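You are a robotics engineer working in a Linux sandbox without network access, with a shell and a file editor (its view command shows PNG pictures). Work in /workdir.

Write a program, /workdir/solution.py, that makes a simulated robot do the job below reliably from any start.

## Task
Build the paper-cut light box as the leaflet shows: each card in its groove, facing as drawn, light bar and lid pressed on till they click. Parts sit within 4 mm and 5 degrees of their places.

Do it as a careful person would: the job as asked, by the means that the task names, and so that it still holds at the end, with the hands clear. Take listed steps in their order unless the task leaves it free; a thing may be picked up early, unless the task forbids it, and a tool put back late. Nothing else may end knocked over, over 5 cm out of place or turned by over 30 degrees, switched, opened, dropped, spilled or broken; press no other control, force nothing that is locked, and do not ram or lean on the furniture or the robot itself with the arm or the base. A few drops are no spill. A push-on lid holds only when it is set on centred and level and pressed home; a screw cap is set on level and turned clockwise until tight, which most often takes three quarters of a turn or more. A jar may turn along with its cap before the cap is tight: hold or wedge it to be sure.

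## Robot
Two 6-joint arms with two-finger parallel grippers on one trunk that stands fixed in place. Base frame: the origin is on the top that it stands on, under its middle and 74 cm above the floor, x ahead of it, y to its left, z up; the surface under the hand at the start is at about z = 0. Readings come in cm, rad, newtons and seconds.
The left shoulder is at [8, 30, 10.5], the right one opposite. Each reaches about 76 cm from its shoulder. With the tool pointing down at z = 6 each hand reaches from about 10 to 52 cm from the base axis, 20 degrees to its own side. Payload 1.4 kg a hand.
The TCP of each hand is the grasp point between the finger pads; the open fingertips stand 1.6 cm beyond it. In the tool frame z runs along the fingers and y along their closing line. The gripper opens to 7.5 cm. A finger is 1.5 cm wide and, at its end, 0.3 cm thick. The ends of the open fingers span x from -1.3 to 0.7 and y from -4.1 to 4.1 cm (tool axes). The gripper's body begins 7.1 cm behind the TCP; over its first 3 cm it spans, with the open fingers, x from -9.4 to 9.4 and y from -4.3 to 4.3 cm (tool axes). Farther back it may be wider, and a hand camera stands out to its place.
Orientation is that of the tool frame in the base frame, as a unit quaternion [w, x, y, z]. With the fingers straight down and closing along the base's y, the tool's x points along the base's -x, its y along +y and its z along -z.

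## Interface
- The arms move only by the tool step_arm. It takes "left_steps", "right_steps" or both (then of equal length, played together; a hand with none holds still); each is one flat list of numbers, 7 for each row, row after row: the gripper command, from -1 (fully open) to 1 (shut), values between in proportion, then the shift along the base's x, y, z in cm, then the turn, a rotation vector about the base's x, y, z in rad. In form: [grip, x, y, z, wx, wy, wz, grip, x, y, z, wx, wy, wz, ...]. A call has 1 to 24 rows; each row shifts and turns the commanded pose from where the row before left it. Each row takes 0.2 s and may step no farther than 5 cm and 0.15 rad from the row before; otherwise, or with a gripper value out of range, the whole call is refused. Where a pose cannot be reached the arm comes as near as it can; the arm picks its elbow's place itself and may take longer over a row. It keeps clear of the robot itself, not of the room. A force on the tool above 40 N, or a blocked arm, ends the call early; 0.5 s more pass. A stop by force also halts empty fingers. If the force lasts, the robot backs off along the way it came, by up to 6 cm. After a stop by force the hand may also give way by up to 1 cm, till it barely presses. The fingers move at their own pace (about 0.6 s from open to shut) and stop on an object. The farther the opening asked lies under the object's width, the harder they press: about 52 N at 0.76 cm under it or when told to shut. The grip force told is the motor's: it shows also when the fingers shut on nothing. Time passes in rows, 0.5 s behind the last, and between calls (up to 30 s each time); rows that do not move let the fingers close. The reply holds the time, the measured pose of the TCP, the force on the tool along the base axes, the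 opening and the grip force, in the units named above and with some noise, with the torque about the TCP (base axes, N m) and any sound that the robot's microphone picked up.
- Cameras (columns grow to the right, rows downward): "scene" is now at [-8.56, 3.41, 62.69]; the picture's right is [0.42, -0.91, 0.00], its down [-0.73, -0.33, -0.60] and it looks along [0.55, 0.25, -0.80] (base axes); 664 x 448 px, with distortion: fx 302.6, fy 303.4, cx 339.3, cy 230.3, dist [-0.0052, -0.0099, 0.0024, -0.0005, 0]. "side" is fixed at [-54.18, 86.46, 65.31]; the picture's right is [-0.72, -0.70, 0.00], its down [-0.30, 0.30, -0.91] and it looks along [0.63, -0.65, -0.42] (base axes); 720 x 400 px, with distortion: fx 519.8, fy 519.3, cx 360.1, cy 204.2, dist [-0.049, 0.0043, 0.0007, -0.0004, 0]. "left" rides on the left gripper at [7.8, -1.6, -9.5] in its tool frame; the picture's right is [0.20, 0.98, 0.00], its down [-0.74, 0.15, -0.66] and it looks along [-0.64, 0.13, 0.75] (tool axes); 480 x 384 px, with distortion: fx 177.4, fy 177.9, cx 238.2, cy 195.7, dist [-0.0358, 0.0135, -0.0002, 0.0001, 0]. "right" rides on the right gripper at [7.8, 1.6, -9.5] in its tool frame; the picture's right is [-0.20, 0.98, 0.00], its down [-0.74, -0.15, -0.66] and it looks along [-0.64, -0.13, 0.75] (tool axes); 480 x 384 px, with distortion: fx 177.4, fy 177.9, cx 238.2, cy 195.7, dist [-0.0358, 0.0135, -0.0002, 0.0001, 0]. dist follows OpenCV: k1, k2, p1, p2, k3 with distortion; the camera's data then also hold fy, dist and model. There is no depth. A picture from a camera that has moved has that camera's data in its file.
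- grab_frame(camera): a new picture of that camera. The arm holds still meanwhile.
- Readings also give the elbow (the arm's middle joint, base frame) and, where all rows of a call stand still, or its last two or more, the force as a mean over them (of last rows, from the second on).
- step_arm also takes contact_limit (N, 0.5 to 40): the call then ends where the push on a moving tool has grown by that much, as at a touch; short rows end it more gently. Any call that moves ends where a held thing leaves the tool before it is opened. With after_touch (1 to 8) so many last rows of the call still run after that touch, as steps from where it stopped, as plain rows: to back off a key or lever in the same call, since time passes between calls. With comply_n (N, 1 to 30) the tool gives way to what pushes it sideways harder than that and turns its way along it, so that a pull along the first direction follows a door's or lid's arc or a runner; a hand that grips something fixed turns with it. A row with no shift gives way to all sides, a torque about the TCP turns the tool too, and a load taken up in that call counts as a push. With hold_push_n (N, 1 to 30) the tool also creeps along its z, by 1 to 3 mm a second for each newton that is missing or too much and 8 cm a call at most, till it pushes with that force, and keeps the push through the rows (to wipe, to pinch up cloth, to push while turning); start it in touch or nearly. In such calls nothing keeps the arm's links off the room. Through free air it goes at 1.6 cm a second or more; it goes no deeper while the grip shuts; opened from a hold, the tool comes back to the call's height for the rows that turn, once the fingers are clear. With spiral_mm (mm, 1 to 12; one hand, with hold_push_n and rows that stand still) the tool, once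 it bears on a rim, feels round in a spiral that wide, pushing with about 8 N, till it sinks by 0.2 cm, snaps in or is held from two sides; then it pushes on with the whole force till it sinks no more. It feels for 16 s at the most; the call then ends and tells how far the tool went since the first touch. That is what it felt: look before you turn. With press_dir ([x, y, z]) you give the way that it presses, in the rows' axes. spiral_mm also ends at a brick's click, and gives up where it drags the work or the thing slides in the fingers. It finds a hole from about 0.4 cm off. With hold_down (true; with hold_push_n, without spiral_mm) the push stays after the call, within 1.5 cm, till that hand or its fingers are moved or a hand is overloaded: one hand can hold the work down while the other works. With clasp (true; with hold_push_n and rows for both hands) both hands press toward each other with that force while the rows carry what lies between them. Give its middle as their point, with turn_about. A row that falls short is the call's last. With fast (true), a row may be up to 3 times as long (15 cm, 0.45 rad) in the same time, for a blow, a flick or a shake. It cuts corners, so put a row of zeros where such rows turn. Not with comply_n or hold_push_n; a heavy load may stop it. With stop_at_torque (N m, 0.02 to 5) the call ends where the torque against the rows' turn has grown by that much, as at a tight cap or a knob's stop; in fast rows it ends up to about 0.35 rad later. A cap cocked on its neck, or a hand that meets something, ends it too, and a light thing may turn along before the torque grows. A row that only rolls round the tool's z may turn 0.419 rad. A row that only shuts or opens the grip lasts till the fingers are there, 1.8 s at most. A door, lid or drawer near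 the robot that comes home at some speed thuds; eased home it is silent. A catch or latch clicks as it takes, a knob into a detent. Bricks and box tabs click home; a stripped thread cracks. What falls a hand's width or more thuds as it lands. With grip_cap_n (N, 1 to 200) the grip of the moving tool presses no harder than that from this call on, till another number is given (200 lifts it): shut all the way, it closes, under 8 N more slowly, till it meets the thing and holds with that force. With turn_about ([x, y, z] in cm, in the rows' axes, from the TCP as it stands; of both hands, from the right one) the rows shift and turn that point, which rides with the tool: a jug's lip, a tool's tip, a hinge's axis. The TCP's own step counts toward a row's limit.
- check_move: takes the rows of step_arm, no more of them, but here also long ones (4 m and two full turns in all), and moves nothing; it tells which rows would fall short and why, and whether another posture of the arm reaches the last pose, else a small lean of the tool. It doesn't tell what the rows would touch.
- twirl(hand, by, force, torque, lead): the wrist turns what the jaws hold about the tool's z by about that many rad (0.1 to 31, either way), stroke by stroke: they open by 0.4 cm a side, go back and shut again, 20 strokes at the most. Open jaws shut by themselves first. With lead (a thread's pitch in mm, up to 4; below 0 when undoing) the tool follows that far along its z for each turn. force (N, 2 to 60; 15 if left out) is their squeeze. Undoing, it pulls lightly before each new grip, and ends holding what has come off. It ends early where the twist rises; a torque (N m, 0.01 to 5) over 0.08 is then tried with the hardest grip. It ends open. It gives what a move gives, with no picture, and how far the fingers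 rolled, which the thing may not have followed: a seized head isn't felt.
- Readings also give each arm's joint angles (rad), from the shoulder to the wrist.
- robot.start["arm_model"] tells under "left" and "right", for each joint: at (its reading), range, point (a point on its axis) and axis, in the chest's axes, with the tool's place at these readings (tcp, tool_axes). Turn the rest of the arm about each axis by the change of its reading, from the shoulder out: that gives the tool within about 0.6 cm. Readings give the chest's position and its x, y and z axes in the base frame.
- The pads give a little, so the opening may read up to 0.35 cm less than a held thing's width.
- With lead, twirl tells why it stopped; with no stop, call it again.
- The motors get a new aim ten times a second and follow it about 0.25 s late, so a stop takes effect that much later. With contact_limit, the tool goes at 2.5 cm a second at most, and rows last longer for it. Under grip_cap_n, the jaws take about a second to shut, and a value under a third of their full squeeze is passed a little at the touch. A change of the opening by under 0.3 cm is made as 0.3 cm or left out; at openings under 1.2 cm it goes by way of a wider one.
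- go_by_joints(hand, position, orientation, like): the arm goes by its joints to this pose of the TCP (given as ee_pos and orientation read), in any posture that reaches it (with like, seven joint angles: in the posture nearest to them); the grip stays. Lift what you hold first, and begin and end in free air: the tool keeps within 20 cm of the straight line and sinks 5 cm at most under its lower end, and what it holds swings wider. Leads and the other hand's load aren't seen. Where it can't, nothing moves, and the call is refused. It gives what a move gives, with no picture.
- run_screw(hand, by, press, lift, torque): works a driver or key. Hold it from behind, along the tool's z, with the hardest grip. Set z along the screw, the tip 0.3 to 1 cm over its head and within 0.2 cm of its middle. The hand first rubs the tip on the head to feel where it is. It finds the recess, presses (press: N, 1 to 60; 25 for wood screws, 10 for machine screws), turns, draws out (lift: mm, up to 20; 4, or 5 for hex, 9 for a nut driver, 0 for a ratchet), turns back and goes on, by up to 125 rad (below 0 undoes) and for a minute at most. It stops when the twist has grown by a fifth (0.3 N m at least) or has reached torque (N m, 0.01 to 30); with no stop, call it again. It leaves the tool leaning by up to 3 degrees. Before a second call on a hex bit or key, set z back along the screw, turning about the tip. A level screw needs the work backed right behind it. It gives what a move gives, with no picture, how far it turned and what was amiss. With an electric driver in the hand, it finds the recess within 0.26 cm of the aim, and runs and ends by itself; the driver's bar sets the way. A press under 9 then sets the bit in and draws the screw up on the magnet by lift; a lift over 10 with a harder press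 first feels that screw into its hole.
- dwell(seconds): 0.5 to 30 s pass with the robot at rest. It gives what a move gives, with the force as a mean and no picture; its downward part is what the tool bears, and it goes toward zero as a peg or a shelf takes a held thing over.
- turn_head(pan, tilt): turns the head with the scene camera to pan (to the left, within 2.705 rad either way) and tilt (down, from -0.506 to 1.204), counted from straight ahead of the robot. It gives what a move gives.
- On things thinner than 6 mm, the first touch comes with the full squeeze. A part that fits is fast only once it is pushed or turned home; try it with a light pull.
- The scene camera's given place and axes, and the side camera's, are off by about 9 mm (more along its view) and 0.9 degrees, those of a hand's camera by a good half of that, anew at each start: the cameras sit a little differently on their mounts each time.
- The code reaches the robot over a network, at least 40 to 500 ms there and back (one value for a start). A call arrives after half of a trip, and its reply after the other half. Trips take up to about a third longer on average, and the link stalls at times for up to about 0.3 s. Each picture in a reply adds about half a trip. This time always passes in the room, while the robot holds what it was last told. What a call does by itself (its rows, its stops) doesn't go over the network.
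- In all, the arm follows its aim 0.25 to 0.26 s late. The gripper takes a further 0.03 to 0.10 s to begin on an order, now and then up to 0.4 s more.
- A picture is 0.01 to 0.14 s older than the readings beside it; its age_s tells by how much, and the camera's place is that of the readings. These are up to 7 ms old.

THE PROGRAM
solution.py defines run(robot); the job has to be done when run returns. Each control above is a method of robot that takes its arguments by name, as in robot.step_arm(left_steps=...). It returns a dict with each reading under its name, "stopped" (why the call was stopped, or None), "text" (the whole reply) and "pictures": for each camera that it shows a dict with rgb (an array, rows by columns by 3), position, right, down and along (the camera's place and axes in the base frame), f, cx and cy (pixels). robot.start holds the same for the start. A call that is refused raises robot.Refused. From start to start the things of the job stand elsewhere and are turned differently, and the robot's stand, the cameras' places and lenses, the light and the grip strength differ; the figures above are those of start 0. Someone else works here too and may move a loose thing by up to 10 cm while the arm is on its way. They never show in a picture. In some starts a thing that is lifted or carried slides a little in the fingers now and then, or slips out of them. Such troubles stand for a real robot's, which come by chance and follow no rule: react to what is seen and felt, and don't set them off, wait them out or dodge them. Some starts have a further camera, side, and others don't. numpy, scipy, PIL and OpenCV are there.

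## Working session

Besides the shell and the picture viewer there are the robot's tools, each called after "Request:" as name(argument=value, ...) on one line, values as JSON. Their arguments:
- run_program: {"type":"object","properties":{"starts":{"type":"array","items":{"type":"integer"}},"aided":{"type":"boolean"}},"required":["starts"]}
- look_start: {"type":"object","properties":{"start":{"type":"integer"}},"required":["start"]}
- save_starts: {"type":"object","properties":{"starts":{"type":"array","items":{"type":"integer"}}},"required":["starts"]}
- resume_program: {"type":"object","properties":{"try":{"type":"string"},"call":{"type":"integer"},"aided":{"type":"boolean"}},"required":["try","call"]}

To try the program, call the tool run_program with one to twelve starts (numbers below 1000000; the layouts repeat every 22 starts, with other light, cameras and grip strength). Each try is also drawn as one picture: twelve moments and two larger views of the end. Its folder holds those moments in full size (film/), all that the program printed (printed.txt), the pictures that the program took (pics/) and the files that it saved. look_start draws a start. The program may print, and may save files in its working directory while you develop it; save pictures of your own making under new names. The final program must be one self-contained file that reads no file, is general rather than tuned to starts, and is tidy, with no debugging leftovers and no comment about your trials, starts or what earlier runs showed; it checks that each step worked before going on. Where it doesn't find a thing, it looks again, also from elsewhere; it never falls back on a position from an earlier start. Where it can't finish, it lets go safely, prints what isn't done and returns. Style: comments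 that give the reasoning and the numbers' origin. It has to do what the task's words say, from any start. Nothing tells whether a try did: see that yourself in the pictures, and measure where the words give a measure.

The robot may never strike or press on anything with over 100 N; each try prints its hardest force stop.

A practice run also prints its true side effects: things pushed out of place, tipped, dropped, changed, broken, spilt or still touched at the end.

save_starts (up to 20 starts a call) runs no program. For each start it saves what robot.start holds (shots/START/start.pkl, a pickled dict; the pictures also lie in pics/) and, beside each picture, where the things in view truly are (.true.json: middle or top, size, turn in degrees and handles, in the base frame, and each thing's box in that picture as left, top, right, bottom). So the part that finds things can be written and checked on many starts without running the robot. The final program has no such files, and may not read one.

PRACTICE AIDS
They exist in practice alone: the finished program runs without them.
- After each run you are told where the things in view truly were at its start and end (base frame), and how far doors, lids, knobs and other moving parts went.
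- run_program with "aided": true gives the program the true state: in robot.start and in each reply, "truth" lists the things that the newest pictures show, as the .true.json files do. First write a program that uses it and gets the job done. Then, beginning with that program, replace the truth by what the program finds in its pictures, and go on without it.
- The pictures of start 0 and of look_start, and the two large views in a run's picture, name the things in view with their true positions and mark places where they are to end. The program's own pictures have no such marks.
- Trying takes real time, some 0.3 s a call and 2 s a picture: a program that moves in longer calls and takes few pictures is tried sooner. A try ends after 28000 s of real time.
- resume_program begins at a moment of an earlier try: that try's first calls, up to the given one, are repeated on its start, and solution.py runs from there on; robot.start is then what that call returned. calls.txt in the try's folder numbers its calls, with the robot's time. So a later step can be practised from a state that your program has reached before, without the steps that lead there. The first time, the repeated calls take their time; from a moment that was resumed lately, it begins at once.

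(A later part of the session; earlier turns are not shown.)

```bash
cd /workdir && cat src/d_arm.py src/e_scene.py
```

```text
# ----------------------------------------------------------------------- arms

HANDS = ('left', 'right')
SIDE = {'left': 1, 'right': -1}
OTHER = {'left': 'right', 'right': 'left'}
JOINTS = [0, 1, 3, 4, 5, 6]                         # the third reading is a fixed joint
MOUNT = {hand: pose((7.785, -1.617 * s, -9.5), squared_up(
    [(0.203 * s, 0.979, 0), (-0.738, 0.153 * s, -0.657), (-0.643, 0.133 * s, 0.754)])) for hand, s in SIDE.items()}
# Measured on the arms, per joint: how far it trails its command through friction,
# how far the link trails the reading through gear play, and N cm per rad.
FRICTION_LAG = np.array([7.5, 23, 20, 24, 19, 17]) * 1e-3
GEAR_PLAY = np.array([3.5, 1.2, 0.3, 0.6, 2.3, 0.8]) * 1e-3
STIFFNESS = np.array([8000, 8000, 8000, 1000, 1000, 1000])
LEVER = np.array([1, 1, 1, 15, 15, 15])             # weighs a turn by how far it moves a held part
HAND_BODY = boxes(((-9.4, -4.3, -9.5), (0.7, 4.3, -6.2)),        # slide of the jaws
                  ((-7.6, -3.2, -21), (-1.2, 3.2, -9.5)),        # motors
                  ((-2, -2.4, -12), (8, 2.4, -9.6)),             # camera stalk
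                  ((7.1, -3, -11.7), (9.9, 3, -8.9)))            # camera


class Chain:
    """One arm's kinematics, for one set of joint angles or a stack of them."""

    def __init__(self, start, hand):
        model = start['arm_model'][hand]
        chest = pose(start['chest position'], squared_up(start['chest axes']))
        self.at = np.array(model['at'])[JOINTS]
        self.low, self.high = np.array(model['range'])[JOINTS].T
        self.points = xf(chest, np.array(model['point'])[JOINTS])
        self.axes = unit(np.array(model['axis'])[JOINTS] @ chest[:3, :3].T)
        self.home = chest @ pose(model['tcp'], squared_up(model['tool_axes']))
        self.screws = np.zeros((6, 4, 4))
        self.screws[:, :3, :3] = np.cross(np.eye(3), self.axes[:, None])
        self.screws[:, :3, 3] = np.cross(self.points, self.axes)

    def frames(self, q):
        """The tool's pose, and a point on and the direction of each joint's axis."""
        angle = (q - self.at)[..., None, None]
        moves = np.eye(4) + np.sin(angle) * self.screws + (1 - np.cos(angle)) * (self.screws @ self.screws)
        for i in range(1, 6):
            moves[..., i, :, :] = moves[..., i - 1, :, :] @ moves[..., i, :, :]
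        turned = moves[..., :3, :3]
        return (moves[..., 5, :, :] @ self.home, (turned @ self.points[..., None])[..., 0] + moves[..., :3, 3],
                (turned @ self.axes[..., None])[..., 0])

    def tool(self, q):
        return self.frames(q)[0]

    def jacobian(self, q):
        T, points, axes = self.frames(q)
        return T, np.concatenate([np.cross(axes, T[..., None, :3, 3] - points), axes], -1).swapaxes(-1, -2)

    def solve(self, goal, near):
        """Joint angles for tool poses, and their room to the joint limits (below 0: out of reach)."""
        q = np.broadcast_to(near, goal.shape[:-2] + (6,)).copy()
        for _ in range(30):
            T, J = self.jacobian(q)
            spin = rotvec((goal[..., :3, :3] @ T[..., :3, :3].swapaxes(-1, -2)).reshape(-1, 3, 3))
            miss = np.concatenate([goal[..., :3, 3] - T[..., :3, 3], spin.reshape(q.shape[:-1] + (3,))], -1) * LEVER
            if np.abs(miss).max() < 1e-3:
                break
            Jt = (J * LEVER[:, None]).swapaxes(-1, -2)
            step = np.linalg.solve(Jt @ Jt.swapaxes(-1, -2) + 0.1 * np.eye(6), Jt @ miss[..., None])[..., 0]
            q += step * np.minimum(1, 0.5 / (np.abs(step).max(-1, keepdims=True) + 1e-9))
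        return q, np.where(norm(miss) < 0.02, self.room(q), -1.0)

    def room(self, q):
        return np.minimum(q - self.low, self.high - q).min(-1)

    def links(self, q):
        """Boxes round the upper arm, the forearm with its raised elbow, and the wrist."""
        _, points, axes = self.frames(q)
        stack = np.zeros(q.shape[:-1] + (3, 4, 4))
        for i, (width, depth, raised) in enumerate(((3.2, 3.2, 0), (3.8, 5.8, 2.5), (3.5, 6, -1))):
            a, b = points[..., i + 1, :], points[..., i + 2, :]
            along, across = unit(b - a), axes[..., 1, :]
            up = np.cross(along, across)
            stack[..., i, :3, :] = np.stack([(b - a) / 2 + 3.5 * along, width * across, depth * up,
                                             (a + b) / 2 + raised * up], -1)
        stack[..., 3, 3] = 1
        return stack


class Arm:
    """Moves one arm along paths of joint angles. `aim` is its command, `q` where it is."""

    def __init__(self, robot, hand):
        self.robot, self.hand, self.chain = robot, hand, Chain(robot.start, hand)
        self.q, self.aim = self.chain.at.copy(), self.chain.at.copy()
        self.bias = np.zeros(6)                     # command minus angle at rest
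        self.grip, self.opening, self.heard = -1.0, robot.start[hand + '_opening'], ''

    def send(self, commands, pace=1.0, rest=0):
        """Play joint commands as rows; at pace 1 a row is at most 3 cm or 0.14 rad long."""
        line = [self.aim]
        for command in np.clip(np.reshape(commands, (-1, 6)), self.chain.low + 0.004, self.chain.high - 0.004):
            step = gap(self.chain.tool(line[-1]), self.chain.tool(command))
            size = max(norm(step[:3]) / 3, norm(step[3:]) / 0.14, np.abs(command - line[-1]).max() / 0.14)
            line += list(np.linspace(line[-1], command, int(size / pace) + 2)[1:])
        line += line[-1:] * rest
        T = self.chain.tool(np.array(line))
        rows = np.hstack([np.full((len(T) - 1, 1), self.grip), np.diff(T[:, :3, 3], axis=0),
                          rotvec(T[1:, :3, :3] @ T[:-1, :3, :3].swapaxes(1, 2))])
        for first in range(0, len(rows), 24):
            reply = self.robot.step_arm(**{self.hand + '_steps': rows[first:first + 24].ravel().tolist()})
            self.aim = line[:first + 25][-1]
            self.read(reply)
            if reply['stopped'] or any(words in reply['text'] for words in ('out of reach', 'would meet')):
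                # The robot then takes the place where it stands as its command.
                self.aim = self.q.copy()
                raise Trouble(f'the {self.hand} arm was stopped: {reply["stopped"] or "it fell short"}')

    def read(self, reply):
        w, x, y, z = reply[self.hand + '_orientation']
        self.read_pose(pose(reply[self.hand + '_ee_pos'], Rotation.from_quat([x, y, z, w]).as_matrix()))
        self.opening, self.reply = reply[self.hand + '_opening'], reply
        self.heard += reply['text'].lower()

    def read_pose(self, T):
        """The tool's pose is told more finely than the joint angles are."""
        motors = self.chain.solve(T, self.q)[0]
        self.q = motors - GEAR_PLAY * np.clip((self.aim - motors) / FRICTION_LAG, -1, 1)

    def follow(self, path, pace=1.0):
        """Run along a path, with each command ahead by the joint's lag."""
        commands, before, lead, lag = [], self.q, self.aim - self.q - self.bias, FRICTION_LAG + GEAR_PLAY
        for q in path:
            # The full lag is led once a joint has to go about 4 mrad one way.
            lead = np.clip(lead + 10 * (q - before), -lag, lag)
            commands.append(q + lead + self.bias)
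            before = q
        self.send(commands, pace, rest=1)

    def settle(self, q):
        """Friction stops the hand 1 to 2 mm off. Rocking each command about its goal,
        from above the lag to below it, leaves about 0.4 mm."""
        sway = FRICTION_LAG * [1, 1, -1, 1, 1, 1]   # with these signs the joints' rocking partly cancels
        swings = [(-1) ** i * size * sway for i, size in enumerate(np.linspace(1.4, 0.7, 10))]
        self.send(q + self.bias + np.vstack([np.repeat(swings, 2, 0), np.zeros(6)]))
        self.bias += 0.6 * np.clip(q - self.q, -0.01, 0.01)

    def jaws(self, opening):
        self.grip = 1 - opening / 3.75
        self.send([], rest=3)


# ---------------------------------------------------------- what stands where

DOWN = pose(R=np.diag([-1.0, 1, -1]))
ON_MAT = spread((1, 1, 0.02), (0.02, 0.02, 5))       # a resting thing can only slide and turn
DRIFT = np.full(6, 0.007)                           # joint error that changes with the posture


def hand_pose(position, yaw, tilt, lean=0):
    """Fingers down, leaned along their closing line, tilted away from the camera, then turned."""
    return pose(position) @ turn(Z, yaw) @ turn(X, lean) @ turn(Y, -tilt) @ DOWN


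def upright(T):
    """The nearest pose that stands level on the mat."""
    return pose((*T[:2, 3], MAT), rot(np.arctan2(-T[0, 1], T[1, 1]) * Z))


class Scene:
    """The belief about arms, cameras and parts. A part's pose is kept in the axes
    of what carries it: a hand, the case, or (None) the mat."""

    def __init__(self, robot):
        self.robot, self.belief, self.carrier, self.racks = robot, Belief(), {}, {}
        self.arms = {hand: Arm(robot, hand) for hand in HANDS}
        self.last_seen = {hand: arm.q for hand, arm in self.arms.items()}
        # The deviations follow the errors stated for this robot's readings and cameras.
        self.belief.set('scene camera', np.eye(4), spread((0.5, 0.5, 1), 0.5))
        for hand in HANDS:
            self.belief.set(hand + ' camera', MOUNT[hand], spread((0.3, 0.3, 0.6), 0.4))
            self.belief.set(hand + ' foot', pose(self.arms[hand].chain.points[0]), spread(0.4, 0.9))
            self.belief.set(hand + ' joints', np.zeros(6), np.radians([0.9, 1, 1, 3, 1.4, 2.2]))
            self.belief.set(hand + ' drift', np.zeros(6), DRIFT)
            self.measure_fingers(View(robot.start['pictures'][hand], hand))

    # Places as functions of the filter's state.

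    def foot(self, hand, state):
        """What corrects an arm's readings: a pose before its chain, and joint offsets."""
        return (state[hand + ' foot'] @ pose(-self.arms[hand].chain.points[0]),
                state[hand + ' joints'] + state[hand + ' drift'])

    def place(self, name, state=None):
        state = state or self.belief.value
        if name in HANDS:
            foot, offsets = self.foot(name, state)
            return foot @ self.arms[name].chain.tool(self.arms[name].q + offsets)
        return self.place(self.carrier[name], state) @ state[name] if self.carrier[name] else state[name]

    def relative(self, name, to, state=None):
        return inv(self.place(to, state)) @ self.place(name, state)

    def eye(self, view, state=None):
        state = state or self.belief.value
        return (self.place(view.camera, state) if view.camera in HANDS else view.told) @ state[view.camera + ' camera']

    def joints_for(self, hand, tools, near=None):
        """The readings at which the tool truly is at these poses, and their room to the limits."""
        arm, (foot, offsets) = self.arms[hand], self.foot(hand, self.belief.value)
        q, room = arm.chain.solve(inv(foot) @ tools, (arm.q if near is None else near) + offsets)
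        return q - offsets, np.minimum(room + 0.03, arm.chain.room(q - offsets))

    def hand_over(self, name, carrier):
        self.belief.rewrite(name, lambda state: self.relative(name, carrier, state) if carrier
                            else self.place(name, state))
        self.carrier[name] = carrier

    def arm_boxes(self, hand):
        foot, offsets = self.foot(hand, self.belief.value)
        return foot @ self.arms[hand].chain.links(self.arms[hand].q + offsets)

    # Looking.

    def picture(self, camera):
        view = View(self.robot.grab_frame(camera=camera)['pictures'][camera], camera)
        if camera in HANDS:
            self.arms[camera].read_pose(view.told @ inv(MOUNT[camera]))
        for hand, arm in self.arms.items():
            # The drift renews itself over about 2 rad of travel, and a little with any move.
            travel, self.last_seen[hand] = norm(arm.q - self.last_seen[hand]), arm.q
            self.belief.fade(hand + ' drift', np.exp(-travel / 2 - min(travel, 0.01)), DRIFT)
        return view

    def measure_fingers(self, view):
        """The fingers' outlines show how a hand's camera sits on it."""
        for side, finger in FINGERS.items():
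            def seen(state):
                return inv(state[view.camera + ' camera']) @ pose(side * self.arms[view.camera].opening / 2 * Y)
            fit = fit_shape(view, finger, seen(self.belief.value), self.belief.doubt(seen), [])
            if fit and fit.support > 0.6:
                self.belief.absorb(seen, fit)

    def blockers(self, view, name):
        """All that may hide a part, in the camera's axes, with how much to grow it."""
        found = [(self.place(other), SHAPES[other].planes, 0.08) for other in self.carrier if other != name]
        for hand, arm in self.arms.items():
            own = hand == view.camera
            found += [(self.place(hand) @ pose(side * arm.opening / 2 * Y), finger.planes, 0.12 if own else 0.3)
                      for side, finger in FINGERS.items()]
            found.append((self.place(hand), hull_planes(box_corners(HAND_BODY[:2 if own else 4])), 0.2))
            if not own:
                found.append((np.eye(4), hull_planes(box_corners(self.arm_boxes(hand))), 0))
        return [(inv(self.eye(view)) @ T, planes, grown) for T, planes, grown in found]

    def measure(self, view, name):
        """Fit a part in a picture and take that in. Tells whether it was seen."""
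        def seen(state):
            return inv(self.eye(view, state)) @ self.place(name, state)

        expected, doubt, blockers = seen(self.belief.value), self.belief.doubt(seen), self.blockers(view, name)
        fit = fit_shape(view, SHAPES[name], expected, doubt, blockers)
        if fit is None:
            return False
        # The part may have been nudged or have slid in the fingers: that is
        # believed where a freer fit finds clearly more of its edges.
        slide = spread(0.6, 4) if self.carrier[name] else spread((0.7, 0.7, 0.1), (1, 1, 4))
        freer = fit_shape(view, SHAPES[name], expected, doubt + np.diag(slide ** 2), blockers)
        moved = freer is not None and freer.support > max(fit.support + 0.15, 0.5)
        if moved:
            fit = freer
            self.belief.loosen(name, slide)
        trace('fit', view, name, fit, expected, moved)
        if fit.support > 0.45:
            self.belief.absorb(seen, fit)
        return fit.support > 0.45

    def look(self, camera, *names):
        view = self.picture(camera)
        return {name for name in names if self.measure(view, name)}

    def search(self, view, name):
        """Look for a part all over a picture, without regard to where it was."""
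        shape, eye, best = SHAPES[name], self.eye(view), (0, None)
        self.carrier.pop(name, None)
        alike = [self.place(other) @ SHAPES[other].boxes for other in self.carrier
                 if other == 'case' or norm(chroma(SHAPES[other].colour) - chroma(shape.colour)) < 0.25]
        if name != 'case':
            alike.append(self.place('case') @ LEAFLETS)
        known = np.vstack(alike + [self.arm_boxes(hand) for hand in HANDS if hand != view.camera])
        loose = ON_MAT / 2 + (spread((0, 0, 0.03), (0.2, 2.5, 0)) if name in CARDS else 0)
        blockers = self.blockers(view, name)
        for T, score in candidates(view, eye, shape, known):
            doubt = self.belief.doubt(lambda state: inv(self.eye(view, state)) @ T) + np.diag(loose ** 2)
            fit = fit_shape(view, shape, inv(eye) @ T, doubt, blockers)
            trace('candidate', name, T, score, fit)
            if fit and fit.support > 0.5 and score > (0.4 if name == 'case' else 0.7):
                best = max(best, (score + fit.support, T), key=lambda pair: pair[0])
        if best[1] is not None:
            self.belief.set(name, best[1], loose)
            self.carrier[name] = None
            self.measure(view, name)
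        return name in self.carrier
```

```bash
cd /workdir && cat src/f_plan.py src/g_job.py tr.py x2.py
```

```text
# ------------------------------------------------------------------- planning

ROOM = 0.035                                        # kept to the joint limits, as commands run ahead
FIXTURES = boxes(((-100, -150, -20), (150, 150, MAT)),           # table and mats
                 ((-8, -8, 0), (8, 8, 7)), ((-12, -4, 0), (3, 4, 70)),          # the head's stand
                 ((1, 25, 0), (11, 35, 14)), ((1, -35, 0), (11, -25, 14)))      # the arms' feet
ROUND_CASE = np.vstack([LEAFLETS, boxes(((-7.9, -8.7, 0), (7.9, 8.7, 0.8)),     # its jig
                                        ((-12, -110, 0), (24, -34, 4)))])       # the next mat's things
RACK = boxes(((-0.9, -5.2, 0), (0.9, 5.2, 1.4)))


def hand_boxes(opening):
    return np.vstack([HAND_BODY] + [pose(side * opening / 2 * Y) @ finger.boxes for side, finger in FINGERS.items()])


def least_distance(moving, fixed):
    """For each stack of moving boxes, its distance to the fixed ones (coarse beyond 4 cm)."""
    A, B = np.broadcast_arrays(moving[:, :, None], fixed[..., None, :, :, :])
    distance = (np.abs(A[..., :3, 3] - B[..., :3, 3]) - np.abs(moving[:, :, None, :3, :3]).sum(-1)
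                - np.abs(fixed[..., None, :, :3, :3]).sum(-1)).max(-1)
    near = distance < 4
    distance[near] = np.maximum(distance[near], box_distance(A[near], B[near]))
    return distance.min((1, 2))


class Space:
    """The free space of one arm with what it holds, as things stand now."""

    def __init__(self, scene, hand, opening=None, without=None):
        self.chain, (self.foot, self.offsets) = scene.arms[hand].chain, scene.foot(hand, scene.belief.value)
        other = OTHER[hand]
        own = [hand_boxes(scene.arms[hand].opening if opening is None else opening)]
        fixed = [FIXTURES, scene.place('case') @ ROUND_CASE, scene.arm_boxes(other),
                 scene.place(other) @ hand_boxes(scene.arms[other].opening)]
        fixed += [T @ RACK for name, T in scene.racks.items() if name != without]
        for name, carrier in scene.carrier.items():
            if name != without and carrier == hand:
                own.append(scene.belief[name] @ SHAPES[name].boxes)
            elif name != without:
                fixed.append(scene.place(name) @ SHAPES[name].boxes)
        self.own, self.fixed = np.vstack(own), np.vstack(fixed)

    def clearance(self, q):
        if len(q) > 200:
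            return np.concatenate([self.clearance(half) for half in np.array_split(q, 2)])
        links = self.foot @ self.chain.links(q + self.offsets)
        hand = (self.foot @ self.chain.tool(q + self.offsets))[:, None] @ self.own
        return np.minimum(least_distance(np.concatenate([hand, links[:, 1:]], 1), self.fixed),
                          least_distance(hand, links[:, :1]))

    def route(self, start, goal):
        """Corners of a way in joint space, as far from all things as can be found (RRT-connect)."""
        ends, dice = np.array([start, goal]), np.random.default_rng(0)
        at_ends, room = self.clearance(ends), min(ROOM, self.chain.room(ends).min()) - 1e-6

        def advance(a, b):
            # Near an end that is itself close to something, it is enough to draw away from that.
            line = np.linspace(a, b, int(norm(b - a) / 0.03) + 2)
            need = np.minimum(margin, (0.85 * at_ends - 0.02 + 3 * norm(line[:, None] - ends)).min(1))
            blocked = np.flatnonzero((self.clearance(line) < need) | (self.chain.room(line) < room))
            return (b, True) if len(blocked) == 0 else (line[max(blocked[0] - 2, 0)], False)

        def connect():
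            trees = [[start]], [[goal]]             # each node is kept as its way from the root
            for count in range(400):
                target = dice.normal(start + dice.random() * (goal - start), dice.uniform(0.1, 0.6))
                target = np.clip(target, self.chain.low + ROOM, self.chain.high - ROOM) if count else goal
                for tree in trees[::-1] if count % 2 else trees:
                    way = tree[norm(np.array([way[-1] for way in tree]) - target).argmin()]
                    target, arrived = advance(way[-1], target)
                    tree.append(way + [target])
                if arrived:
                    return trees[0][-1] + trees[1][-1][-2::-1]
            return None

        for margin in (2.5, 1.6, 0.9):
            if advance(start, goal)[1]:
                return [goal]
            way = connect()
            if way:
                break
        else:
            raise Trouble('there is no free way for the arm')
        for _ in range(4):
            fine = [q for a, b in zip(way, way[1:]) for q in np.linspace(a, b, 4)[:-1]] + way[-1:]
            way = [fine.pop()]
            while fine:
                fine = fine[:next((i for i, q in enumerate(fine) if advance(way[-1], q)[1]), len(fine)) + 1]
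                way.append(fine.pop())
        return way[1:]


# How a part is handled: the opening to come in with, the width it is held at,
# and how far above its place the hand stops first.
Handling = namedtuple('Handling', 'opening width rise')
HANDLING = {**dict.fromkeys(CARDS, Handling(2.4, 2 * CARD_X, 2.6)),
            'bar': Handling(3.2, 2 * BAR_X, 3.0), 'lid': Handling(4.2, 2 * KNOB_RADIUS, 3.0)}
Grip = namedtuple('Grip', 'hand tool lean q worth')


def card_entry(name, side):
    """A card's way into its grooves, in the case's axes.

    The groove mouths forgive 2.5 mm across the card, but along it there is 1 mm
    of play and no lead-in. So the corner on one side goes in first, well clear
    of the wall, and slides out to the wall; the other then has all the play.
    While only in the mouths the card leans a little, which the wrist reaches better."""
    def held(corner_y, depth, slope, lean):
        return (pose((SEATS[name][0, 3], side * corner_y, RIM - depth)) @ turn(Y, -lean) @ turn(X, -side * slope)
                @ pose(-side * CARD_Y * Y))
    return [held(6.75, -0.6, 6, 4), held(6.78, 0.4, 6, 3), held(7.0, 0.9, 6, 2), held(7.04, 1.7, 2, 1),
            held(7.0, 4, 0, 0)]


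def grips_on(name, any_hold):
    """Tool poses in the part's axes, with their lean and a cost.

    Cards and bar are pinched by their faces from above, best in the middle. At a
    tilt of 15 degrees a push straight down passes through the soft wrist."""
    if name in CARDS:
        depth, choices = CARD_Z - 1.2, ((-90, 90), range(0, 52, 3), np.arange(-5, 5.1, 0.5), [0])
    elif name == 'lid':
        depth, choices = LID_Z + 0.35, (range(-180, 180, 15), range(0, 45, 3), [0], [0])
    elif any_hold:
        depth, choices = 0.4, ((-90, 90), range(-20, 50, 10), range(-5, 6), range(-30, 31, 5))
    else:
        depth, choices = 0.4, ((-90, 90), range(0, 32, 3), (-1, 0, 1), [0])
    for yaw, tilt, y, lean in itertools.product(*choices):
        height = depth + 0.65 * abs(np.sin(np.radians(tilt))) * (name not in CARDS)
        yield (hand_pose((0, y, height), yaw, tilt, lean) @ pose(-FINGERTIP * Z), lean,
               (y / 5) ** 2 + ((tilt - 15) / 25) ** 2 + abs(lean) / 15)


def choose_grip(scene, name, origin, stations, any_hold=False):
    """The best grip, or None, with which a hand can take a part at `origin` and hold it at its stations."""
    tools, leans, costs = map(np.array, zip(*grips_on(name, any_hold)))
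    how, best = HANDLING[name], None
    for hand, arm in scene.arms.items():
        stops = [(origin, how.opening)] + [(scene.place('case') @ T, how.width) for T in stations(hand)]
        left, q, angles = np.arange(len(tools)), arm.chain.at, np.zeros((len(stops), len(tools), 6))
        room, clear = np.full(len(tools), 0.14), np.full(len(tools), 1.3)
        for i, (T, opening) in enumerate(stops):
            angles[i, left], here = scene.joints_for(hand, T @ tools[left], q)
            room[left] = np.minimum(room[left], here)
            left = left[here > ROOM]
            if len(left) and (i == 0 or any_hold):
                clear[left] = np.minimum(clear[left], Space(scene, hand, opening, name).clearance(angles[i, left]))
                left = left[clear[left] > 0.2]
            if len(left) == 0:
                break
        worth = 25 * room + 4 * clear - costs
        for i in left:
            if best is None or worth[i] > best.worth:
                best = Grip(hand, tools[i], leans[i], angles[:, i], worth[i])
    return best


# -------------------------------------------------------------------- the job

def lower_corners(name, T):
    shape = SHAPES[name]
    return xf(T, corners(shape.low, shape.high)[::2])


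def offset_from(name, T, goal):
    """How far a part's lower corners are from where they should be, by axis."""
    return np.abs(lower_corners(name, T) - lower_corners(name, goal)).max(0)


class Builder:
    def __init__(self, robot):
        self.robot, self.scene = robot, Scene(robot)
        self.arms, self.belief = self.scene.arms, self.scene.belief

    # Moving.

    def joints(self, hand, T, near=None):
        q, room = self.scene.joints_for(hand, T, near)
        if np.min(room) < 0.015:
            raise Trouble(f'a pose is out of the {hand} arm\'s reach')
        return q

    def travel(self, hand, q):
        """Through free space; the repeated corners keep the arm from cutting them."""
        arm = self.arms[hand]
        arm.follow(np.repeat(Space(self.scene, hand).route(arm.q, q), 2, 0), pace=0.8)

    def straight(self, hand, *tools, pace=0.3):
        line = [self.scene.place(hand)]
        for T in tools:
            start, count = line[-1], int(norm(gap(line[-1], T) * LEVER) / 0.6) + 2
            line += [between(start, T, share) for share in np.linspace(0, 1, count + 1)[1:]]
        self.arms[hand].follow(self.joints(hand, np.array(line[1:])), pace)

    def tool_for(self, name, goal):
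        """The tool pose that puts a held part at a pose in the case's axes."""
        return self.scene.place('case') @ goal @ inv(self.belief[name])

    def carry(self, name, *goals, pace=0.3):
        self.straight(self.scene.carrier[name], *[self.tool_for(name, goal) for goal in goals], pace=pace)

    def parked(self, hand):
        """High over its own side, where the arm hides nothing from the head."""
        return self.joints(hand, hand_pose((37, 30 * SIDE[hand], 23), 0, 28), self.arms[hand].chain.at)

    # Finding.

    def survey(self):
        scene = self.scene
        for hand, arm in self.arms.items():
            self.straight(hand, pose(3 * Z) @ scene.place(hand) @ turn(Y, -8), pace=0.5)
            arm.follow([self.parked(hand)])
        self.robot.turn_head(pan=0.2, tilt=1.0)
        view = scene.picture('scene')
        if not scene.search(view, 'case'):
            raise Trouble('the case was not found')
        for name in ('lid', *CARDS, 'bar'):
            if scene.search(view, name) and name in CARDS:
                scene.racks[name] = scene.place(name)
        for hand in HANDS:
            for back, yaw in ((12, 50), (3, 90)):
                spot = scene.place('case') @ hand_pose((3, back * SIDE[hand], 20), -yaw * SIDE[hand], 35)
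                self.travel(hand, self.joints(hand, spot))
                scene.look(hand, 'case')
            self.travel(hand, self.parked(hand))

    def find(self, name):
        scene = self.scene
        view = scene.picture('scene')
        scene.measure(view, 'case')
        if (name in scene.carrier and scene.measure(view, name)) or scene.search(view, name):
            return
        for hand in HANDS:
            for x, y, yaw in ((38, 36, -60), (40, 22, 60), (22, 22, 95), (24, 46, -50), (22, 15, -90)):
                q, room = scene.joints_for(hand, np.array([hand_pose((x, y * SIDE[hand], 17), yaw * SIDE[hand], tilt, lean)
                                                           for tilt in (0, 10, 20) for lean in (-15, 0, 15)]),
                                           self.arms[hand].chain.at)
                self.travel(hand, q[np.argmax(np.minimum(room, 0.08))])
                view = scene.picture(hand)
                scene.measure(view, 'case')
                if scene.search(view, name):
                    return
            self.travel(hand, self.parked(hand))
        raise Trouble(f'the {name} was not found')

    # Taking.

    def raised(self, hand, T, rise, near=None):
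        """A pose above this one. Where the wrist is near its limit, the tool
        swings about the fingertips as it rises, in the plane of the fingers."""
        options = np.array([pose(rise * Z) @ T @ pose(FINGERTIP * Z) @ turn(Y, swing) @ pose(-FINGERTIP * Z)
                            for swing in (0, 4, -4, 8, -8, 12, -12, 16, 20)])
        return options[np.minimum(self.scene.joints_for(hand, options, near)[1], 0.06).argmax()]

    def take(self, name, grip):
        scene, hand, arm, how = self.scene, grip.hand, self.arms[grip.hand], HANDLING[name]
        arm.jaws(how.opening)

        def goal():
            return (upright(scene.place(name)) if name in CARDS else scene.place(name)) @ grip.tool

        self.travel(hand, self.joints(hand, self.raised(hand, goal(), how.rise, grip.q[0]), grip.q[0]))
        if name not in scene.look(hand, 'case', name):
            raise Trouble(f'the {name} is not where it was')
        self.straight(hand, self.raised(hand, goal(), 1.8), goal())
        for _ in range(3):
            scene.look(hand, 'case', name)
            miss = gap(scene.place(hand), goal())
            trace('note', 'grasp miss', miss)
            if abs(miss[1]) < 0.12 and norm(miss[:3]) < 0.25:
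                break
            self.straight(hand, goal())
        arm.jaws(how.width + 0.7)
        arm.jaws(0)
        trace('note', 'opening', arm.opening)
        self.belief.set(name, inv(grip.tool), spread((0.1, 0.3, 0.3), (2, 1.5 + abs(grip.lean) / 2, 1.5)))
        scene.carrier[name] = hand
        self.straight(hand, self.raised(hand, scene.place(hand), how.rise))
        self.watch(name, 3)

    def watch(self, name, slide=1.0):
        """Look at a held part and the case; gives the part's pose in the case's axes."""
        scene = self.scene
        self.belief.loosen(name, slide * spread((0.005, 0.04, 0.04), (0.3, 0.08, 0.08)))
        self.belief.loosen('case', ON_MAT * 0.03)
        seen = [scene.look(camera, 'case', name) for camera in (scene.carrier[name], *self.cameras)]
        trace('held', name)
        if not any(name in names for names in seen):
            raise Trouble(f'the {name} is not in the fingers')
        return scene.relative(name, 'case')

    def line_up(self, name, goal, tolerance):
        hand = self.scene.carrier[name]
        self.watch(name, 3)
        self.carry(name, goal)
        for _ in range(6):
            self.arms[hand].settle(self.joints(hand, self.tool_for(name, goal)))
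            miss = offset_from(name, self.watch(name), goal)
            trace('note', 'line up', miss)
            if (miss < tolerance).all():
                return
        raise Trouble(f'the {name} could not be lined up')

    def let_go(self, name, opening, rise):
        scene, hand = self.scene, self.scene.carrier[name]
        self.arms[hand].jaws(opening)
        self.belief.set(name, SEATS[name], spread((0.05, 0.1, 0.3), (1, 0.3, 0.2)))
        scene.carrier[name] = 'case'
        self.straight(hand, self.raised(hand, scene.place(hand), rise))
        self.belief.set('case', upright(scene.place('case')), ON_MAT * 0.2)
        for camera in (hand, 'scene'):
            scene.look(camera, 'case', name)
        trace('note', 'SEATED ' + name, gap(SEATS[name], self.belief[name]))

    def fit_card(self, name):
        scene = self.scene
        self.find(name)
        grip = choose_grip(scene, name, upright(scene.place(name)), lambda hand: card_entry(name, SIDE[hand]))
        trace('grip', name, grip)
        self.travel(OTHER[grip.hand], self.parked(OTHER[grip.hand]))
        self.take(name, grip)
        hover, dipped, at_wall, entered, guided = card_entry(name, SIDE[grip.hand])
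        self.travel(grip.hand, self.joints(grip.hand, self.raised(grip.hand, self.tool_for(name, hover), 0.8, grip.q[1]), grip.q[1]))
        self.line_up(name, hover, (0.1, 0.15, 0.25))
        self.carry(name, dipped, at_wall)
        self.watch(name)
        self.carry(name, entered)
        self.watch(name)
        self.carry(name, guided)
        self.watch(name)
        self.carry(name, pose(1.8 * Z) @ SEATS[name])
        self.watch(name)
        self.let_go(name, 0.9, 3)

    cameras = ('scene',)



import pickle, traceback, time
np.set_printoptions(precision=2,suppress=True,linewidth=200)
def tw(t): return np.r_[t[:3],np.degrees(t[3:])]
class TR: log=open('trace.txt','w'); ims={}; B=None; n=0; calls=0; clock=0; rec=[]
def say(*a): print('[%d %.0fs]'%(TR.calls,TR.clock),*a,file=TR.log,flush=True)
class Spy:
    def __init__(s,r): s.r=r; s.start=r.start; s.Refused=r.Refused
    def __getattr__(s,k):
        def f(**kw):
            TR.calls+=1; r=getattr(s.r,k)(**kw); TR.clock=r.get('clock',TR.clock)
            TR.rec.append((k,kw,{a:({c:{x:y for x,y in p.items() if x!='rgb'} for c,p in b.items()} if a=='pictures' else b) for a,b in r.items()}))
            if k!='grab_frame':
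                ex=[l for l in r['text'].split('\n') if l and not l.startswith(('clock','left_','right_','chest','head')) and 'joints allow' not in l]
                if ex: say('!!',ex)
            return r
        return f
def trace(k,*a):
    S=TR.B.scene if TR.B else None
    if k=='fit':
        v,n,f,e,moved=a; say('  fit',v.camera,n,'%.2f'%f.support,len(f.worth),tw(gap(e,f.M)),'MOVED' if moved else '')
        TR.ims.setdefault('%03d_%s'%(TR.calls,v.camera),[]).append((n,f.outline.uv.astype(np.float32),f.worth.astype(np.float16),f.M))
    elif k=='candidate':
        n,T,sc,f=a
        if sc>.55: say('  cand',n,T[:2,3],'%.2f %.2f'%(sc,f.support if f else 0))
    elif k=='held':
        n=a[0]; T=S.relative(n,'case'); c=lower_corners(n,T); C=S.place('case'); d=S.belief.doubt(lambda s:S.relative(n,'case',s))
        say('held',n,'ends',(c[0]+c[2])/2-[SEATS[n][0,3],0,RIM],(c[1]+c[3])/2-[SEATS[n][0,3],0,RIM],'rot',np.degrees(rotvec(T[:3,:3])),'sd',tw(np.sqrt(np.diag(d))),'case',tw(gap(np.eye(4),C)),'F',S.arms[S.carrier[n]].reply[S.carrier[n]+'_wrist_force'])
    elif k=='grip':
        n,g=a
        if g is None: say('grip',n,None); return
        T=g.tool; say('== grip',n,'%s yaw %d tilt %d y %.1f lean %d worth %.1f'%(g.hand,np.degrees(np.arctan2(-T[0,1],T[1,1])),np.degrees(np.arctan2(-T[2,0],-T[2,2])),xf(T,[0,0,1.65])[1],g.lean,g.worth),'room',S.arms[g.hand].chain.room(g.q),'offs',np.degrees(S.belief[g.hand+' joints']))
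    else: say(*[tw(x) if getattr(x,'shape',0)==(6,) else x for x in a])
def traced(job):
    def run(robot):
        init=Builder.__init__
        def hook(s,r): init(s,r); TR.B=s
        Builder.__init__=hook; t=time.process_time()
        try: job(Spy(robot))
        except Exception: say(traceback.format_exc()); print(traceback.format_exc()[-300:])
        finally: say('cpu',time.process_time()-t); pickle.dump((TR.ims,TR.rec,robot.start),open('trace.pkl','wb'))
    return run
@traced
def run(robot):
    B=Builder(robot); B.survey()
    for n in ('sky','hill'): B.fit_card(n)
```

```bash
cd /workdir && cat dev.py show.py t14.py; ls runs runs/010_start10; grep -v "  fit\|cand" runs/010_start10/trace.txt | cut -c1-230
```

```text
import sys,pickle,json,glob,time,os
for f in sorted(glob.glob('/workdir/src/[a-y]_*.py')): exec(compile(open(f).read(),f,'exec'))
np.set_printoptions(precision=2,suppress=True,linewidth=200)
def loadpic(f):
    f=f.replace('.png','')
    d=json.load(open(f+'.json')); d['rgb']=cv2.imread(f+'.png')[:,:,::-1].copy(); return d
def load(f): return View(loadpic(f),f.replace('.png','').split('_')[-1])
def draw(v,fits,sc=2,im=None):
    if im is None: im=cv2.resize(v.rgb[:,:,::-1],None,fx=sc,fy=sc,interpolation=cv2.INTER_CUBIC)
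    for f in fits:
        if f is None: continue
        for u,w in zip(f.outline.uv,f.worth): cv2.circle(im,tuple(((u+.5)*sc*16-8).astype(int)),14,(0,255,0) if w>.35 else (0,0,255),-1,cv2.LINE_AA,4)
    return im
def tile(ims,cols):
    H=max(i.shape[0] for i in ims);W=max(i.shape[1] for i in ims); M=np.zeros((-(-len(ims)//cols)*H,cols*W,3),np.uint8)
    for k,i in enumerate(ims): M[k//cols*H:k//cols*H+i.shape[0],k%cols*W:k%cols*W+i.shape[1]]=i
    return M
def ortho(v,M,o,a,b,ra,rb,ppc=60,gain=1.0):
    s=np.arange(ra[0],ra[1],1/ppc); t=np.arange(rb[1],rb[0],-1/ppc)
    P=np.array(o,float)+s[None,:,None]*a+t[:,None,None]*b
    uv=v.pixels(xf(M,P)).astype(np.float32)
    im=cv2.remap(v.rgb[:,:,::-1],uv[...,0],uv[...,1],cv2.INTER_CUBIC)
    im=(255*(im/255.)**(1/gain)).astype(np.uint8)
    for i in range(int(np.ceil(ra[0])),int(ra[1])+1):
        x=int(round((i-ra[0])*ppc)); cv2.putText(im,str(i),(x-6,12),0,.4,(0,255,255))
        for j in range(int(np.ceil(rb[0])),int(rb[1])+1):
            y=int(round((rb[1]-j)*ppc)); cv2.drawMarker(im,(x,y),(0,0,255),0,6)
            if i==int(np.ceil(ra[0])): cv2.putText(im,str(j),(2,y-2),0,.4,(0,255,255))
    return im
def tw(t): return np.r_[t[:3],np.degrees(t[3:])]
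TN={'case':'light box case','bar':'battery light bar','lid':'light box lid','mount':'scalloped mount',**{n:n+' layer' for n in 'sky hill fir tree owl grass'.split()}}
def truth(s):
    t={t['name']:t for k in (s%22,s%22+22) for f in glob.glob(f'shots/{k}/pics/*.true.json') for t in json.load(open(f))['things']}
    return {n:pose(t[m]['centre'][:2]+[.9])@turn(Z,(t[m]['yaw']+180)%180-90) for n,m in TN.items() if m in t}
class Fake:
    def __init__(s,n): s.start=pickle.load(open(f'shots/{n}/start.pkl','rb'))
def wire(im,v,M,stack,sc,col=(0,255,255)):
    for P in box_corners(M@stack):
        for i in range(8):
            for k in(1,2,4):
                if not i&k:
                    L=np.linspace(P[i],P[i|k],9); L=L[L[:,2]>1]
                    if len(L)>1: cv2.polylines(im,[np.rint((v.pixels(L)+.5)*sc*16-8).astype(np.int32)],False,col,1,cv2.LINE_AA,4)
    return im
def trace(*a): pass
def world(s):
    S=Scene(Fake(s))
    for n,T in truth(s).items():
        S.belief.set(n,T,ON_MAT/10); S.carrier[n]=None
        if n in CARDS: S.racks[n]=T
    for h,a in S.arms.items(): a.q=a.chain.solve(hand_pose((38,30*SIDE[h],22),0,25),a.q)[0]
    return S
def gdesc(g):
    if g is None: return 'None'
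    T=g.tool; return '%s yaw %d tilt %d y %.1f lean %d worth %.1f'%(g.hand,np.degrees(np.arctan2(-T[0,1],T[1,1])),np.degrees(np.arctan2(-T[2,0],-T[2,2])),xf(T,[0,0,1.65])[1],g.lean,g.worth)
import sys,pickle,cv2,numpy as np,glob
# usage: show.py rundir cols scale call numbers...   (crops round the fits)
d=sys.argv[1]; cols=int(sys.argv[2]); size=int(sys.argv[3]); ims=pickle.load(open(f'runs/{d}/trace.pkl','rb'))[0]; out=[]
for k in sys.argv[4:]:
    raw=k.endswith('r'); full=k.endswith('f'); k=k.rstrip('rf')
    f=glob.glob(f'runs/{d}/pics/{int(k):03d}_*.png')[0]; key=f.split('/')[-1][:-4]; im=cv2.imread(f); F=ims.get(key,[])
    lo,hi=np.zeros(2),np.array(im.shape[1::-1])
    if F and not full: P=np.vstack([x[1] for x in F]); lo,hi=np.maximum(P.min(0)-15,0),np.minimum(P.max(0)+15,hi)
    lo,hi=lo.astype(int),hi.astype(int); sc=size/(hi-lo).max(); im=cv2.resize(im[lo[1]:hi[1],lo[0]:hi[0]],None,fx=sc,fy=sc,interpolation=cv2.INTER_CUBIC)
    im=(255*(im/255.)**.8).astype(np.uint8)
    if not raw:
        for n,uv,w,M in F:
            for u,x in zip(uv,w): cv2.circle(im,tuple(((u-lo+.5)*sc*16-8).astype(int)),12,((0,255,0) if n=='case' else (0,255,255)) if x>.35 else (0,0,255),-1,cv2.LINE_AA,4)
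    if key[-4:] in('left','ight'): im=im[::-1,::-1].copy()
    cv2.putText(im,key,(4,14),0,.5,(255,0,255),1); out.append(im)
H=max(i.shape[0] for i in out);W=max(i.shape[1] for i in out); M=np.zeros((-(-len(out)//cols)*H,cols*W,3),np.uint8)
for k,i in enumerate(out): M[k//cols*H:k//cols*H+i.shape[0],k%cols*W:k%cols*W+i.shape[1]]=i
cv2.imwrite('v/a.png',M)
exec(open('dev.py').read())
for s in(0,2):
    S=world(s); C=S.place('case')
    for n in [*CARDS,'lid']:
        t=time.time(); g=choose_grip(S,n,S.place(n),[C@pose((11.7 if n!='lid' else 2.5)*Z)@SEATS[n],C@SEATS[n]]); print(s,n,gdesc(g),g and S.arms[g.hand].chain.room(g.q),'%.1fs'%(time.time()-t),end=' ')
        a=S.arms[g.hand]; a.opening=2.4; t=time.time(); r=Space(S,g.hand).route(a.q,g.q[0]); print(len(r),end=' ')
        S.belief.value[n]=inv(g.tool); S.carrier[n]=g.hand; a.opening=.2; sp=Space(S,g.hand); r=[g.q[0]]+sp.route(g.q[0],g.q[2]); print(len(r)-1,'%.1fs'%(time.time()-t),'len %.2f/%.2f'%(norm(np.diff(r,axis=0)).sum(),norm(r[-1]-r[0])),sp.clearance(np.array(r)))
        S.belief.value[n]=SEATS[n]; S.carrier[n]='case'
for s in range(22):
    S=world(s); C=S.place('case'); n='bar'
    if n not in S.carrier: print(s,'no truth'); continue
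    B=S.place(n); print(s,B[:2,3],round(np.degrees(rotvec(B[:3,:3])[2])),end=' ')
    G=[choose_grip(S,n,B@turn(Z,f),[C@pose(4*Z)@SEATS[n],C@SEATS[n]]) for f in(0,180)]; print([gdesc(g) for g in G])
    if not any(G): print('     any:',[gdesc(choose_grip(S,n,B@turn(Z,f),[C@pose((15,0,3)),C@pose((15,0,0))],True)) for f in(0,180)])
runs:
002_start1
004_start0
005_start10
006_start10
007_start1
007_start10
008_start1
009_start0
009_start14
009_start5
010_start10

runs/010_start10:
calls.txt
film
film.png
pics
printed.txt
solution.py
trace.pkl
trace.txt
[17 68s] == grip sky left yaw -90 tilt 24 y -0.5 lean 0 worth 8.6 room [0.16 0.15 0.17 0.17 0.18 0.25] offs [-0.18  0.4   0.1   0.48  0.76  4.58]
[23 81s] grasp miss [ 0.08  0.04 -0.16 -0.56  0.1  -0.07]
[25 86s] opening 0.11
[28 88s] held sky ends [ 9.89 13.52 -8.09] [ 9.94 27.52 -8.14] rot [-0.22  0.69 -0.2 ] sd [0.06 0.08 0.08 0.52 0.25 0.2 ] case [25.39 12.83  0.9   0.    0.   -0.27] F [-6.9, -3.3, -4.0]
[31 95s] held sky ends [-0.52 -6.66  2.58] [-0.42  7.29  1.42] rot [-4.77 -4.1  -0.23] sd [0.02 0.05 0.06 0.39 0.22 0.18] case [25.36 12.81  0.9   0.    0.   -0.18] F [4.4, -0.3, 4.2]
[35 104s] held sky ends [-0.32 -7.22  1.99] [-0.2   6.71  0.55] rot [-5.92 -3.68 -0.3 ] sd [0.02 0.04 0.05 0.32 0.18 0.15] case [25.36 12.81  0.9   0.    0.   -0.16] F [2.1, -1.6, 0.7]
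[35 104s] line up [0.21 0.04 0.07]
[38 111s] held sky ends [-0.23 -7.22  2.13] [-0.15  6.7   0.68] rot [-5.95 -3.74 -0.16] sd [0.02 0.04 0.05 0.3  0.16 0.14] case [25.36 12.81  0.9   0.    0.   -0.14] F [-0.1, -0.6, -0.5]
[38 111s] line up [0.15 0.05 0.08]
[41 118s] held sky ends [-0.2  -7.23  2.31] [-0.06  6.69  0.8 ] rot [-6.21 -4.12 -0.32] sd [0.02 0.04 0.05 0.29 0.15 0.14] case [25.35 12.81  0.9   0.    0.   -0.17] F [-1.0, 0.2, -2.8]
[41 118s] line up [0.09 0.06 0.25]
[44 125s] held sky ends [-0.08 -7.16  2.15] [-0.03  6.77  0.75] rot [-5.73 -3.95 -0.02] sd [0.02 0.04 0.05 0.29 0.14 0.13] case [25.35 12.81  0.9   0.    0.   -0.17] F [2.2, -1.0, 0.6]
[44 125s] line up [0.03 0.02 0.15]
[47 129s] held sky ends [-0.18 -7.09  0.42] [-0.02  6.84 -0.99] rot [-5.79 -1.98 -0.55] sd [0.01 0.04 0.05 0.29 0.14 0.13] case [25.36 12.82  0.9   0.    0.   -0.16] F [-1.0, -2.4, 4.0]
[50 133s] held sky ends [ 0.05 -7.16 -1.33] [ 0.05  6.83 -1.8 ] rot [-1.91 -0.71 -0.  ] sd [0.01 0.04 0.05 0.3  0.15 0.13] case [25.36 12.81  0.9   0.    0.   -0.15] F [-5.2, 4.8, -6.4]
[53 138s] held sky ends [ 0.01 -7.06 -4.15] [ 0.02  6.94 -4.14] rot [ 0.01  0.28 -0.02] sd [0.01 0.04 0.05 0.32 0.16 0.13] case [25.36 12.81  0.9   0.    0.   -0.13] F [2.1, 1.3, 2.7]
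[56 143s] held sky ends [ 0.05 -7.1  -8.19] [ 0.06  6.9  -8.24] rot [-0.2  -0.36 -0.04] sd [0.02 0.05 0.05 0.33 0.16 0.15] case [25.35 12.81  0.9   0.    0.   -0.05] F [6.0, -1.3, 2.8]
[60 149s] SEATED sky [ 0.02  0.    0.04  0.16 -0.06  0.02]
[61 149s] == grip hill left yaw -90 tilt 24 y 0.0 lean 0 worth 8.6 room [0.6  0.14 0.17 0.16 0.18 0.25] offs [ 0.13  0.43 -0.02  0.69  0.72  5.57]
[67 163s] grasp miss [ 0.16  0.12 -0.11 -0.02 -0.02 -0.03]
[69 167s] opening 0.11
[72 170s] held hill ends [ -2.67 -27.48  -7.82] [ -2.56 -13.48  -7.9 ] rot [-0.33  0.63 -0.44] sd [0.1  0.05 0.13 0.39 0.29 0.3 ] case [25.36 12.82  0.9   0.   -0.   -0.02] F [-6.0, 7.0, -5.0]
[75 176s] held hill ends [-0.41 -7.24  3.3 ] [-0.28  6.67  1.74] rot [-6.42 -4.51 -0.28] sd [0.02 0.04 0.06 0.32 0.19 0.17] case [25.35 12.82  0.9   0.   -0.   -0.06] F [2.2, -3.3, 4.3]
[79 185s] held hill ends [-0.13 -7.28  2.16] [0.02 6.64 0.72] rot [-5.91 -4.1  -0.37] sd [0.02 0.03 0.05 0.27 0.16 0.14] case [25.35 12.82  0.9   0.   -0.   -0.06] F [-1.0, -0.3, -0.4]
[79 185s] line up [0.02 0.11 0.12]
[82 189s] held hill ends [-0.03 -7.11  0.4 ] [ 0.06  6.82 -1.  ] rot [-5.75 -1.72 -0.3 ] sd [0.02 0.03 0.04 0.27 0.15 0.13] case [25.35 12.82  0.9   0.   -0.   -0.09] F [-1.7, -0.7, 2.2]
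[85 193s] held hill ends [ 0.02 -7.04 -1.42] [-0.02  6.95 -1.87] rot [-1.84 -0.44  0.19] sd [0.01 0.04 0.04 0.29 0.15 0.13] case [25.35 12.82  0.9   0.   -0.   -0.06] F [1.3, 2.4, 2.3]
[88 198s] held hill ends [ 0.03 -7.12 -4.06] [ 0.01  6.88 -4.05] rot [0.02 0.5  0.07] sd [0.01 0.04 0.04 0.31 0.15 0.13] case [25.36 12.82  0.9   0.   -0.   -0.04] F [1.9, 1.7, 4.3]
[91 203s] held hill ends [ 0.08 -7.11 -8.2 ] [ 0.07  6.89 -8.21] rot [-0.03 -0.3   0.04] sd [0.02 0.05 0.04 0.32 0.15 0.14] case [25.35 12.81  0.9   0.   -0.   -0.04] F [5.3, -0.8, 3.3]
[95 209s] SEATED hill [ 0.04 -0.03  0.01  0.04  0.1   0.16]
[95 209s] cpu 44.922034169
```

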